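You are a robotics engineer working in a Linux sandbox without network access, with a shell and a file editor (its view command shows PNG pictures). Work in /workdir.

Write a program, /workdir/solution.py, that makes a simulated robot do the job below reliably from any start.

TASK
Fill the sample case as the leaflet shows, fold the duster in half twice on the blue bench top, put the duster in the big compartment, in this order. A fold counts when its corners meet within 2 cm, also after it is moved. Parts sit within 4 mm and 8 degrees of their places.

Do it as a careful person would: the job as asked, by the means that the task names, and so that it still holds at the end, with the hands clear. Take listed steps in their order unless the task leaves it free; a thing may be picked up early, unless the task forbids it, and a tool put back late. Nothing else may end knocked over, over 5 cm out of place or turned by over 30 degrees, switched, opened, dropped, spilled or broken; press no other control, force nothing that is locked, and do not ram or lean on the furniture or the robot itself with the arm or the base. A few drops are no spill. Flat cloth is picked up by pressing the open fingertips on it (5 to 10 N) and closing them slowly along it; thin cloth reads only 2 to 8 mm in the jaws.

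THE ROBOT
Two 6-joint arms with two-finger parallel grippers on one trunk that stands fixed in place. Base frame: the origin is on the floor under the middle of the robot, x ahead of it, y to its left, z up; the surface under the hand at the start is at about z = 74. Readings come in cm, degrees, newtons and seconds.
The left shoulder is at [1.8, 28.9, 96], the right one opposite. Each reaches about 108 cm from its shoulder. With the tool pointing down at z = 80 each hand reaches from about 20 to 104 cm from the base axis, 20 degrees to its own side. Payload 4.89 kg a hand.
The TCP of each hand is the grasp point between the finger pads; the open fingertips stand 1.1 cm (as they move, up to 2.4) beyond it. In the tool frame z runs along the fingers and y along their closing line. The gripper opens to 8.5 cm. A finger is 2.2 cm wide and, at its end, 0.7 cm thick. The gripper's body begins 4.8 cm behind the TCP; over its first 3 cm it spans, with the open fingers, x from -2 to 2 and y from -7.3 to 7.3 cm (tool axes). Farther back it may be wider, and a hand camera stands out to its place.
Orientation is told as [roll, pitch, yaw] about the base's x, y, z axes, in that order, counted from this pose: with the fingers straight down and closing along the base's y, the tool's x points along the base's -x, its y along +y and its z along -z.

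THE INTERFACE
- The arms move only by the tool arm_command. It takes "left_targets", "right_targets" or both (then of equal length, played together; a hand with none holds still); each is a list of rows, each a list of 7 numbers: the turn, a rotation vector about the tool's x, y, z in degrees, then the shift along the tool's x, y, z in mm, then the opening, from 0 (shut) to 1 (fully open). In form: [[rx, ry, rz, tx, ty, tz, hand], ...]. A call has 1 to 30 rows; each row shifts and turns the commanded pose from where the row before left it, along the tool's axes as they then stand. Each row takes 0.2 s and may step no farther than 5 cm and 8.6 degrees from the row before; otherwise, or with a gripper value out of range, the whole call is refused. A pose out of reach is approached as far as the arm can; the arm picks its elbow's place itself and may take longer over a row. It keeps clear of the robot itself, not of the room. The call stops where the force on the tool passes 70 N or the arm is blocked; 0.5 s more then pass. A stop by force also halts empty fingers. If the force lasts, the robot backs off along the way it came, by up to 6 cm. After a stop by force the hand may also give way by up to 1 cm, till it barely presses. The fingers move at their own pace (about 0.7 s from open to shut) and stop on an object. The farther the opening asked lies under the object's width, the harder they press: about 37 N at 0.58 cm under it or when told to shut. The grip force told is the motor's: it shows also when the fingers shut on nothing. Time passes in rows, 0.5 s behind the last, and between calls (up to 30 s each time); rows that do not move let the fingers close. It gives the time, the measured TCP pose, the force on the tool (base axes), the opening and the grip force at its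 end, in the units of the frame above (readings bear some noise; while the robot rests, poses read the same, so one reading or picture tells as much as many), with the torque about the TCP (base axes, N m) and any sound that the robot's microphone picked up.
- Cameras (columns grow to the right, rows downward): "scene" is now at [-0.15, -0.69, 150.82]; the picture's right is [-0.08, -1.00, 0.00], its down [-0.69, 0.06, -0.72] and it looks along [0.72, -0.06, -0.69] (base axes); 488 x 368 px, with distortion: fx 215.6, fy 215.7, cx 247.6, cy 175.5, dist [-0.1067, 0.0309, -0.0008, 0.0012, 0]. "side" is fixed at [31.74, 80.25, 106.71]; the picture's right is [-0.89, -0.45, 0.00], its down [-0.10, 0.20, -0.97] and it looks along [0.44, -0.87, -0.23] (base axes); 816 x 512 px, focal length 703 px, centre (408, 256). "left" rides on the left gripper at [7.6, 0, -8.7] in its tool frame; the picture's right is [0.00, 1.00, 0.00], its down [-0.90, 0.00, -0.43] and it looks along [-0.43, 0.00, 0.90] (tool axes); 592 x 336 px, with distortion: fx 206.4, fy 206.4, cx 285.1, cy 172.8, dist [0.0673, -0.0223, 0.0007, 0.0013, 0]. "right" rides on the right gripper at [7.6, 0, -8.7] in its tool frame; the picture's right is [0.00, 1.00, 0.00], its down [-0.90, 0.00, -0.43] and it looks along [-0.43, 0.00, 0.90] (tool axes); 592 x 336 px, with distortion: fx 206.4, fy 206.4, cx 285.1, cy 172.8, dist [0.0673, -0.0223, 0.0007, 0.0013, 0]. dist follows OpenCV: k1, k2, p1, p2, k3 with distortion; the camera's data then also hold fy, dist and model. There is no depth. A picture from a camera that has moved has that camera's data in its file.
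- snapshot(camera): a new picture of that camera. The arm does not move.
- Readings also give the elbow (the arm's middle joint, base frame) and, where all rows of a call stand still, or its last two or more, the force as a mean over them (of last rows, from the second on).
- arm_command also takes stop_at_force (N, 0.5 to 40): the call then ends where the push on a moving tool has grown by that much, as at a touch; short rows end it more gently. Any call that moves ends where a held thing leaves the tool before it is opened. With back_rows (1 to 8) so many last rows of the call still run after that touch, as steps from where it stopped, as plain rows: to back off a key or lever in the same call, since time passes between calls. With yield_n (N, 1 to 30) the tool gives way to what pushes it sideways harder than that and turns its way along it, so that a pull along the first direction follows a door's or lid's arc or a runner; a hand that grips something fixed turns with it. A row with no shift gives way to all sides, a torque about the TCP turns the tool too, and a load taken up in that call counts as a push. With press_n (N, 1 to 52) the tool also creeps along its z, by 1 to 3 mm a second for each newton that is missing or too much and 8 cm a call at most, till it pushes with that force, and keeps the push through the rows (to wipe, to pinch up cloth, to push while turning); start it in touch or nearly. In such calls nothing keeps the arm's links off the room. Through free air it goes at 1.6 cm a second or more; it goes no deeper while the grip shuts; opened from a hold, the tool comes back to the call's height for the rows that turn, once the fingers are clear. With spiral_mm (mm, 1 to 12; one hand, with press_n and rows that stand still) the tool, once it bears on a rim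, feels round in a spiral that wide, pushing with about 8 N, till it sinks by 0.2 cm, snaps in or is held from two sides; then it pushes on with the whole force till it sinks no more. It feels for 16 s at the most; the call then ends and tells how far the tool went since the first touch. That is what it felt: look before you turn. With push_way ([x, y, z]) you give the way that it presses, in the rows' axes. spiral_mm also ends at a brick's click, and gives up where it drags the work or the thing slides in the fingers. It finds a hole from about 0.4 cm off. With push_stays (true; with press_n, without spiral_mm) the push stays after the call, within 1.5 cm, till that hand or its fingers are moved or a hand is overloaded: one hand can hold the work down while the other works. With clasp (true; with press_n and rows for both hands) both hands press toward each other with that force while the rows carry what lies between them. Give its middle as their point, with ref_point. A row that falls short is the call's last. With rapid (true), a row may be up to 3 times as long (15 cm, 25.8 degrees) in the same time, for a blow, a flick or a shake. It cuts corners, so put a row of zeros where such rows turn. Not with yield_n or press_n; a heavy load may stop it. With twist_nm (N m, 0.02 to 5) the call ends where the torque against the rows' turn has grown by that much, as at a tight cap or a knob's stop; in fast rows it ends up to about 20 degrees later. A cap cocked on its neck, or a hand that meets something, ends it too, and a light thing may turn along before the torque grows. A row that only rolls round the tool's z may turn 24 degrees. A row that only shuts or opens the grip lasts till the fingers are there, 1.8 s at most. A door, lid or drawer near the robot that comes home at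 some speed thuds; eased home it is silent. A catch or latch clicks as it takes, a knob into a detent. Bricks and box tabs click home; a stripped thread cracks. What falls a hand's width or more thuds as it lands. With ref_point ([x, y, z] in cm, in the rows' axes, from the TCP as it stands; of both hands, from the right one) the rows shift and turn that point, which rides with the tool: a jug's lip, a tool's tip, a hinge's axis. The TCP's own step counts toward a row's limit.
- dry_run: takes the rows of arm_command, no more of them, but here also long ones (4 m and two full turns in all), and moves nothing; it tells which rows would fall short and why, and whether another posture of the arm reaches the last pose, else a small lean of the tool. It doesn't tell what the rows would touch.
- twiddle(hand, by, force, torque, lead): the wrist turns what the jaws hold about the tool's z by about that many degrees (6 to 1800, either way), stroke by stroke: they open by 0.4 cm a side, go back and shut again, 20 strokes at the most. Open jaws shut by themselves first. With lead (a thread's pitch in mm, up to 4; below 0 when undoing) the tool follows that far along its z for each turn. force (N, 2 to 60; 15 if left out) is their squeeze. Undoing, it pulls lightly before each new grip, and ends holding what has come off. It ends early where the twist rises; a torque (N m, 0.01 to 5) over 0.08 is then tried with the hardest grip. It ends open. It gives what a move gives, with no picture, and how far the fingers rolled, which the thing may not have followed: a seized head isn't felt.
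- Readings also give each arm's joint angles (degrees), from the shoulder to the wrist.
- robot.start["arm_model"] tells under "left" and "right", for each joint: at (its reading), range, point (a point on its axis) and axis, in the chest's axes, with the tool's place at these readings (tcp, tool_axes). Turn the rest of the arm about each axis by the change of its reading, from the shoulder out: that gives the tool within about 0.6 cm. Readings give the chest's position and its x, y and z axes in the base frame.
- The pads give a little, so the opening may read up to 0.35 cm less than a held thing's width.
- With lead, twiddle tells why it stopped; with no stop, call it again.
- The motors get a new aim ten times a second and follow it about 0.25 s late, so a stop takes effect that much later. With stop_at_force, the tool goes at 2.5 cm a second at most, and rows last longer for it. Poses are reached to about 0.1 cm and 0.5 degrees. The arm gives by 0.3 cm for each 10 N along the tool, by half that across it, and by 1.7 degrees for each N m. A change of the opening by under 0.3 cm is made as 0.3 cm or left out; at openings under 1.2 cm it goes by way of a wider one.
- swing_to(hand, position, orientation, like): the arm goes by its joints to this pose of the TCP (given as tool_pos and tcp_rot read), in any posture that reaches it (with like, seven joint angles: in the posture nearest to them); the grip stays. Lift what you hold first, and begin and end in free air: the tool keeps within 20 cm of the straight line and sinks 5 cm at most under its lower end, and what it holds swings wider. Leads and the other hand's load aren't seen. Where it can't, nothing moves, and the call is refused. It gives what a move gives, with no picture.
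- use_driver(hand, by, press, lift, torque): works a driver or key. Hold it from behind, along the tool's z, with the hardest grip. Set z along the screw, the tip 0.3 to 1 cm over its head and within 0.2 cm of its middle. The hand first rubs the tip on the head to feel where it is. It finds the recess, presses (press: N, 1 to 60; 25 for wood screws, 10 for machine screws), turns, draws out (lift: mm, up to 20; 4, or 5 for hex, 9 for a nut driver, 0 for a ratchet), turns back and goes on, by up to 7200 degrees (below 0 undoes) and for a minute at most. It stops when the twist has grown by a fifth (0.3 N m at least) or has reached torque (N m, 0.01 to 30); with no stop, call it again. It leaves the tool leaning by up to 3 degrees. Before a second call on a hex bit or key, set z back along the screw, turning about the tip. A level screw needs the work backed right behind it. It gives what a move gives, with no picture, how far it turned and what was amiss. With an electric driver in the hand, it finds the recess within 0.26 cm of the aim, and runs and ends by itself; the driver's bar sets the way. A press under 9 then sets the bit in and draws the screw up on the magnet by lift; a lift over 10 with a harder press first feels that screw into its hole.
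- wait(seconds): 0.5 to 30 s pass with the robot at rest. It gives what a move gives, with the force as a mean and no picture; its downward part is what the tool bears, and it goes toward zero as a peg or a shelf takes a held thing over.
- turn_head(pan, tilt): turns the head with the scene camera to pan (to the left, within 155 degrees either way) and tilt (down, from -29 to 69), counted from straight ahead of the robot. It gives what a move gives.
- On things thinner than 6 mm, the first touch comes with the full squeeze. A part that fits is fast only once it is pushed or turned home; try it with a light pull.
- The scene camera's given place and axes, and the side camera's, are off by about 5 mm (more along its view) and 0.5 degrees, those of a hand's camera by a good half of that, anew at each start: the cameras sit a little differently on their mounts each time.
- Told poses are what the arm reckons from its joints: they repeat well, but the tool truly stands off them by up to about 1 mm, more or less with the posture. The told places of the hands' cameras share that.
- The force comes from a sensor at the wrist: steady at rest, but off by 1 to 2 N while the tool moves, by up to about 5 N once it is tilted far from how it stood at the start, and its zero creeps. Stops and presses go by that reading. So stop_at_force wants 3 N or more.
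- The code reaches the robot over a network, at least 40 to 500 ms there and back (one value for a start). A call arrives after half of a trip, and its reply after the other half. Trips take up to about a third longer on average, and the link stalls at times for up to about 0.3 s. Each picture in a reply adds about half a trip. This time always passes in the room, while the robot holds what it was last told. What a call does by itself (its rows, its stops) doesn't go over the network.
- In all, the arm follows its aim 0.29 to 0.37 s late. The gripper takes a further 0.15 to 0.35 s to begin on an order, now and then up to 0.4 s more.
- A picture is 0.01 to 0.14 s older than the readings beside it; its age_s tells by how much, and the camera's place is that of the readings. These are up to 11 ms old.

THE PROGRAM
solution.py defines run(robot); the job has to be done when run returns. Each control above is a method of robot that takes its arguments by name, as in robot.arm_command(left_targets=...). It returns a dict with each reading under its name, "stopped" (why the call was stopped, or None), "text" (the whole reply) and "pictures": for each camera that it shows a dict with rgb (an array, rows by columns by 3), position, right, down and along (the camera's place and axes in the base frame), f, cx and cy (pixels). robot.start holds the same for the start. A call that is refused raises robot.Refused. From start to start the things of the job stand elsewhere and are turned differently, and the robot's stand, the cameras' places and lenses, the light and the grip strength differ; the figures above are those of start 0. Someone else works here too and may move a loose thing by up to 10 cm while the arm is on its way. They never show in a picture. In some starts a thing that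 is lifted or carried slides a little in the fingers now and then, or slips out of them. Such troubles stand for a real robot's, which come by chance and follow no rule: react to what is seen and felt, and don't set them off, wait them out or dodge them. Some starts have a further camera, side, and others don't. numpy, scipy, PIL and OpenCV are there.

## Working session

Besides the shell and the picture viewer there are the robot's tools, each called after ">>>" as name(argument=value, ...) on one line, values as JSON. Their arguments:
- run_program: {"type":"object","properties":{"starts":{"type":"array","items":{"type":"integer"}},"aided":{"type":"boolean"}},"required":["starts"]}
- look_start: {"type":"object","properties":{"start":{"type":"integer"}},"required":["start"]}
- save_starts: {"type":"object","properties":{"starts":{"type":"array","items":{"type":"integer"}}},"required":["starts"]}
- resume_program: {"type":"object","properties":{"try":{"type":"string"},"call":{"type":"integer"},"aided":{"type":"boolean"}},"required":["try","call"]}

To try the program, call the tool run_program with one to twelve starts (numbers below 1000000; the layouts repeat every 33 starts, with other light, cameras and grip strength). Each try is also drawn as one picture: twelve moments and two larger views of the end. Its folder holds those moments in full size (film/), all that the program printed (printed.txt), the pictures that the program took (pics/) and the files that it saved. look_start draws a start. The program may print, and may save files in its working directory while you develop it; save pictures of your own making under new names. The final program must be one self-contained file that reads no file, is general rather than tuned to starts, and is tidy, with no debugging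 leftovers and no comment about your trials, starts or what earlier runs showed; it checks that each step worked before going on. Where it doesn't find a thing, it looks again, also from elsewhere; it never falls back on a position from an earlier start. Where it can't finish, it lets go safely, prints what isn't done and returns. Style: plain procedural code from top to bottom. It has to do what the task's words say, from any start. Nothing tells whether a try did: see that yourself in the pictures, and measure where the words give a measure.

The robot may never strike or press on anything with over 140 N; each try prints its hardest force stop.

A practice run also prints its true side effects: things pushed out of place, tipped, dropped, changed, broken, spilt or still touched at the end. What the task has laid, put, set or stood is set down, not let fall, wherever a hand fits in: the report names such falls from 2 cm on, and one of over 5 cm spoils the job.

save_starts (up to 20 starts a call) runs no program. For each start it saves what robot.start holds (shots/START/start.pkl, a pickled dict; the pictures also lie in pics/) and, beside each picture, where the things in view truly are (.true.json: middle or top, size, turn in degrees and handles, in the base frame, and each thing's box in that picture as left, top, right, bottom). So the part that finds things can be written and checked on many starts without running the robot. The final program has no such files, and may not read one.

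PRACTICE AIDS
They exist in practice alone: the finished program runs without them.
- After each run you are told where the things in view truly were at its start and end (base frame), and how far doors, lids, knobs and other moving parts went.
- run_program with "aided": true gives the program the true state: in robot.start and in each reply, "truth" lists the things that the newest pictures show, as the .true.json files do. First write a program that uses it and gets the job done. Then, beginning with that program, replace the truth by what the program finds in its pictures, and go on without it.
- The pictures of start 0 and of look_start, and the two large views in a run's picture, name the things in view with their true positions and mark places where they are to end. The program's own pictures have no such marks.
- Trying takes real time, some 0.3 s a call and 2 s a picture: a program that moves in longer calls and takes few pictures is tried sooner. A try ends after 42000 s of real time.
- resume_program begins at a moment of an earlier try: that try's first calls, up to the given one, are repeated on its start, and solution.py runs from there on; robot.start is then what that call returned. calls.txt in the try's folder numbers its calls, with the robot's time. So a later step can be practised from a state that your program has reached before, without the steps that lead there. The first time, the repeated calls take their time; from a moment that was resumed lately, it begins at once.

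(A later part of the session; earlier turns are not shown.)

```bash
cd /workdir && cat dev/main.py dev/dbg.py dev/wrap.py dev/wrap2.py dev/wrap3.py dev/wrap4.py; cat dev/t44.py; cat pm.py
```

```text
# ---------------------------------------------------------------- the job

def shaped(outline, folds, slack):
    """Whether the outline is that of the duster lying flat, or neatly folded this many times."""
    _, sides, share = boxed(outline)
    fit(outline, folds)
    if not folds:
        return share * np.prod(sides) > 540 and faces_robot(outline)
    return abs(sides - (DUSTER / folds, DUSTER / 2)).max() < 0.9 + slack and share > 0.9 - slack / 10


def stowed(outline, slack):
    """Whether the outline is that of the folded duster, lying in the big compartment."""
    fit(outline, 3)
    inside = abs(within(state['case'], outline) - PLACE['duster']) < COMPARTMENT + 0.5
    # Lying higher than the bench, it looks a little larger.
    return inside.all() and abs(boxed(outline)[1] / 1.04 - DUSTER / 2).max() < 1.1 + slack


def clear_hands():
    """Lays down whatever the hands hold, and parks them."""
    if 'front' in state:
        put_down()
    for hand in HANDS:
        if state['opening'][hand] == 0 and gap(hand) > 0.5:
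            go(hand, at_height(where(hand), BENCH), step=0.5, stop_at_force=3.5)
            let_go(hand, gap(hand) + 1.6)
        park(hand)


def attempt(step, *arguments):
    """Runs a step. If a move is refused or a picture cannot be read, the hands are cleared and the step has failed."""
    try:
        return step(*arguments)
    except (state['robot'].Refused, ValueError, IndexError, cv2.error) as trouble:
        log('TROUBLE', __import__('traceback').format_exc())
        print(f'{step.__name__} was broken off: {trouble}')
        clear_hands()
        return False


def fill_case():
    """Puts the parts in, in the leaflet's order."""
    for _ in range(3):
        for name in empty_pockets():
            for _ in range(8):
                part = find_part(name) if state['now']['time_s'] < PATIENCE else None
                if part is None:
                    break
                if attempt(put_in, name, part):
                    state['seated'].add(name)
                    break
        check_parts()
        if not empty_pockets():
            return


def fold_and_stow():
    """Spreads the duster, folds it twice and stows it, beginning anew where it looks wrong."""
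    done = tries = 0
    slack = 0.0
    while True:
        clear_hands()
        outline = find_duster(done == 3)
        log('== attempt', 0, min(done, 2))
        if outline is None:
            state['stage'] = 0
            return
        right = tries < 2 and (stowed(outline, slack) if done == 3 else shaped(outline, done, slack))
        state['stage'] = done if right else 0
        if state['stage'] == 3 or (not right and state['now']['time_s'] > PATIENCE):
            return
        if not right:
            slack += 0.15 * (done > 0)
            done = tries = 0
            attempt(spread, outline)
            log('==', 'spread', done, state['now']['time_s'])
        elif attempt(fold, done) if done < 2 else attempt(stow):
            done, tries = done + 1, 0
            log('==', 'stow' if done == 3 else 'fold', done, True, state['now']['time_s'])
        else:
            tries += 1
            log('==', 'stow' if done == 2 else 'fold', done, False, state['now']['time_s'])


def do_job():
    if not find_case():
        print('The sample case was not found.')
        return
    for hand in HANDS:
        calibrate(hand)
    fill_case()
    log('left over', empty_pockets(), state['now']['time_s'], int(time.time() - T0))
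    measure_bench()
    log('zone', state['outer'], lane(state['outer'], 0), state['front'])
    fold_and_stow()
    check_parts()


def run(robot):
    state.clear()
    state.update(robot=robot, stage=0, now=dict(robot.start), case=None, parts={}, seated=set(), hindered=set(),
                 fallen={}, black=50.0, side='left', missed=[], opening={hand: JAWS for hand in HANDS},
                 error={camera: np.zeros(6) for camera in (*HANDS, 'scene')},
                 gain={camera: np.ones(3, np.float32) for camera in (*HANDS, 'scene')})
    attempt(do_job)
    clear_hands()
    undone = [f'the {name} is not in its pocket' for name in empty_pockets()]
    undone += ['the duster is not folded twice'] * (state['stage'] < 2)
    undone += ['the duster is not in its compartment'] * (state['stage'] < 3)
    print('Not done: ' + '; '.join(undone) + '.' if undone else 'Done.')

import pickle, time, os
T0 = time.time()
def log(*a):
    with open('log.txt', 'a') as f:
        print(*[np.round(x, 2).tolist() if isinstance(x, (np.ndarray, float)) else x for x in a], file=f)
def truth(name):
    return [t for t in state['now'].get('truth') or [] if t['name'] == name]
def duster():
    t = truth('duster'); return t[0] if t else None
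def tcorners():
    return np.array(duster()['own_corners'])
def rep(tag, *hands):
    st = state['now']; d = duster()
    log(tag, '#%d' % state.get('n', 0), 't', st['time_s'], 'real', int(time.time() - T0), *[x for h in hands for x in (h[0], np.round(where(h), 1), 'F', st[h + '_wrist_force'], 'gap', gap(h))], (st['stopped'] or '')[:20], d and (d['own_corners'], d['lies_open'], d.get('top_z')))
_call = call
LIMIT = [900, 4000]
class OutOfTime(Exception): pass
def call(name, **kw):
    if state['now']['time_s'] > LIMIT[0] or time.time() - T0 > LIMIT[1]: raise OutOfTime()
    r = _call(name, **kw)
    state['n'] = state.get('n', 0) + 1
    if name == 'snapshot':
        pickle.dump({'pic': r['pictures'][kw['camera']], 'now': {k: v for k, v in state['now'].items() if k not in ('pictures', 'text', 'arm_model')}, 'error': {k: v.copy() for k, v in state['error'].items()}, 'front': state.get('front'), 'case': state['case']}, open('s%03d_%s.pkl' % (state['n'], kw['camera']), 'wb'))
    if r.get('stopped') and 'as much as was asked' not in r['stopped']: log('   stopped:', r['stopped'][:100].replace('the force on the tool changed by as much as was asked','touch').split(';')[0])
    return r
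DEBUG = 0
def init(robot):
    state.update(robot=robot, now=dict(robot.start), case=None, parts={}, seated=set(), hindered=set(), fallen={}, black=50.0, missed=[], side='left',
                 error={h: np.zeros(6) for h in (*HANDS, 'scene')}, gain={h: np.ones(3, np.float32) for h in (*HANDS, 'scene')})
    state['opening'] = {h: (robot.start[h + '_finger_gap'] if robot.start[h + '_grip_force'] < 5 else 0) for h in HANDS}


def fold_measures(outline):
    """The folded duster's width along the bench's edge, and its depth near each of its two sides."""
    frame = boxed(outline)[0]
    frame[2] = wrap(frame[2], 90)
    depth, side = within(frame, outline).T
    return np.ptp(side), *(np.ptp(depth[abs(side - end) < 2.5]) for end in (side.max(), side.min()))

def fit(outline, folds):
    log('== box', folds, *boxed(outline))
    C = tcorners() if duster() else np.zeros((4, 3))
    if folds: log('== fit', np.array(fold_measures(outline)), np.array([np.linalg.norm((C[a] - C[b])[:2]) for a, b in ((0, 1), (2, 3), (1, 2), (3, 0), (0, 2), (1, 3))]), np.ptp(C[:, 2]))
_run = run
def run(robot):
    LIMIT[:] = (1300, 8000)
    try:
        _run(robot)
    except OutOfTime:
        log('out of time')

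def fit(outline, folds):
    log('== box', folds, *boxed(outline))
    C = tcorners() if duster() else np.zeros((4, 3))
    if folds: log('== fit', np.array(fold_measures(outline)), np.array([np.linalg.norm((C[a] - C[b])[:2]) for a, b in ((0, 1), (2, 3), (1, 2), (3, 0), (0, 2), (1, 3))]), np.ptp(C[:, 2]))
_run = run
def run(robot):
    LIMIT[:] = (520, 4500)
    try:
        _run(robot)
    except OutOfTime:
        log('out of time')

def fill_case():
    return []

def fit(outline, folds):
    log('== box', folds, *boxed(outline))
    C = tcorners() if duster() else np.zeros((4, 3))
    if folds: log('== fit', np.array(fold_measures(outline)), np.array([np.linalg.norm((C[a] - C[b])[:2]) for a, b in ((0, 1), (2, 3), (1, 2), (3, 0), (0, 2), (1, 3))]), np.ptp(C[:, 2]))
_run = run
def run(robot):
    LIMIT[:] = (1500, 9500)
    try:
        _run(robot)
    except OutOfTime:
        log('out of time')

_stowed = stowed
def stowed(outline, slack):
    ok = _stowed(outline, slack)
    log('== stowed', ok)
    if not state.get('forced'):
        state['forced'] = True
        LIMIT[0] = state['now']['time_s'] + 150
        return False
    return ok

def fit(outline, folds):
    log('== box', folds, *boxed(outline))
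    C = tcorners() if duster() else np.zeros((4, 3))
    if folds: log('== fit', np.array(fold_measures(outline)), np.array([np.linalg.norm((C[a] - C[b])[:2]) for a, b in ((0, 1), (2, 3), (1, 2), (3, 0), (0, 2), (1, 3))]), np.ptp(C[:, 2]))
_run = run
def run(robot):
    LIMIT[:] = (520, 4500)
    try:
        _run(robot)
    except OutOfTime:
        log('out of time')

def fill_case():
    return []

_drape = drape
def drape(grips, y, length, way, wanted=3.4, least=-np.inf):
    if least > 0 and not state.get('forced'):
        state['forced'] = True
        bring(grips, (behind_edge(-7, y), 14, 90), (behind_edge(12, y), 6, 90))
        log('   excess', 12, overhang_at(y) - wanted)
        return False
    return _drape(grips, y, length, way, wanted, least)
def fold(folds):
    raise OutOfTime()
def run(robot):
    LIMIT[:] = (300, 3000)
    try:
        _run(robot)
    except OutOfTime:
        log('out of time')
import sys,glob,json,cv2,numpy as np,importlib.util,time
spec=importlib.util.spec_from_file_location('S','solution.py'); S=importlib.util.module_from_spec(spec); spec.loader.exec_module(S)
S.log=lambda *a:None
def load(f,gap=8.5):
    p={k:(np.array(v) if isinstance(v,list) else v) for k,v in json.load(open(f[:-3]+'json')).items()}
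    p['rgb']=cv2.imread(f)[...,::-1].copy()
    p=S.balanced(p,np.ones(3,np.float32)); p['shown']=S.past_fingers(p,gap); return p
if __name__=='__main__':
  S.DEBUG=1
  for run,case,name,seated,ns in (('025_start320',(82,22.5,2),'battery pack',S.STICKS,(251,254,269,279,283,286,288,291,295,298,324,327,330)),('025_start321',(86.6,3.3,-98),'remote',S.STICKS+('battery pack',),(312,314,324,326,328,330))):
    S.state.update(case=np.array(case,float),seated=set(seated),fallen={},black=50.)
    for n in ns:
        p=load(glob.glob(f'runs/{run}/pics/{n}_*.png')[0],5); t=time.time()
        print(n,'up',S.spot_part(p,name),'fallen',S.spot_fallen(p,name),'black %.0f'%S.state['black'],'%.2fs'%(time.time()-t))
import glob,cv2,numpy as np,sys
tiles=[]
for a in sys.argv[1:]:
    run,ns=a.split(':')
    for n in ns.split(','):
        f=glob.glob(f'runs/{run}/pics/{int(n):03d}_*.png')[0]
        im=cv2.resize(cv2.imread(f),(592,336)); cv2.putText(im,run[-3:]+' '+f.split('/')[-1],(5,20),0,0.6,(255,255,255),2); tiles.append(im)
while len(tiles)%3: tiles.append(0*tiles[0])
cv2.imwrite('tmp/a.png',np.vstack([np.hstack(tiles[i:i+3]) for i in range(0,len(tiles),3)]))
```

```bash
cd /workdir && python3 pm.py 025_start320:251,254,269,279,283,286 025_start321:312,314,324,326,328,330 && ls runs/025_start320 runs/025_start320/pics | head -80 && tail -30 runs/025_start320/printed.txt
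```

```text
runs/025_start320:
calls.txt
film
film.png
pics
printed.txt
solution.py

runs/025_start320/pics:
000_left.json
000_left.png
000_right.json
000_right.png
000_scene.json
000_scene.png
000_side.json
000_side.png
003_right.json
003_right.png
007_left.json
007_left.png
010_left.json
010_left.png
012_left.json
012_left.png
016_right.json
016_right.png
019_right.json
019_right.png
021_right.json
021_right.png
031_right.json
031_right.png
042_right.json
042_right.png
046_left.json
046_left.png
056_left.json
056_left.png
067_left.json
067_left.png
070_left.json
070_left.png
080_left.json
080_left.png
090_left.json
090_left.png
093_left.json
093_left.png
102_left.json
102_left.png
113_left.json
113_left.png
115_left.json
115_left.png
124_left.json
124_left.png
135_left.json
135_left.png
137_left.json
137_left.png
141_right.json
141_right.png
157_left.json
157_left.png
168_right.json
168_right.png
172_left.json
172_left.png
174_left.json
174_left.png
188_left.json
188_left.png
197_left.json
197_left.png
207_left.json
207_left.png
209_left.json
209_left.png
218_left.json
Not done: the battery pack is not in its pocket.
```

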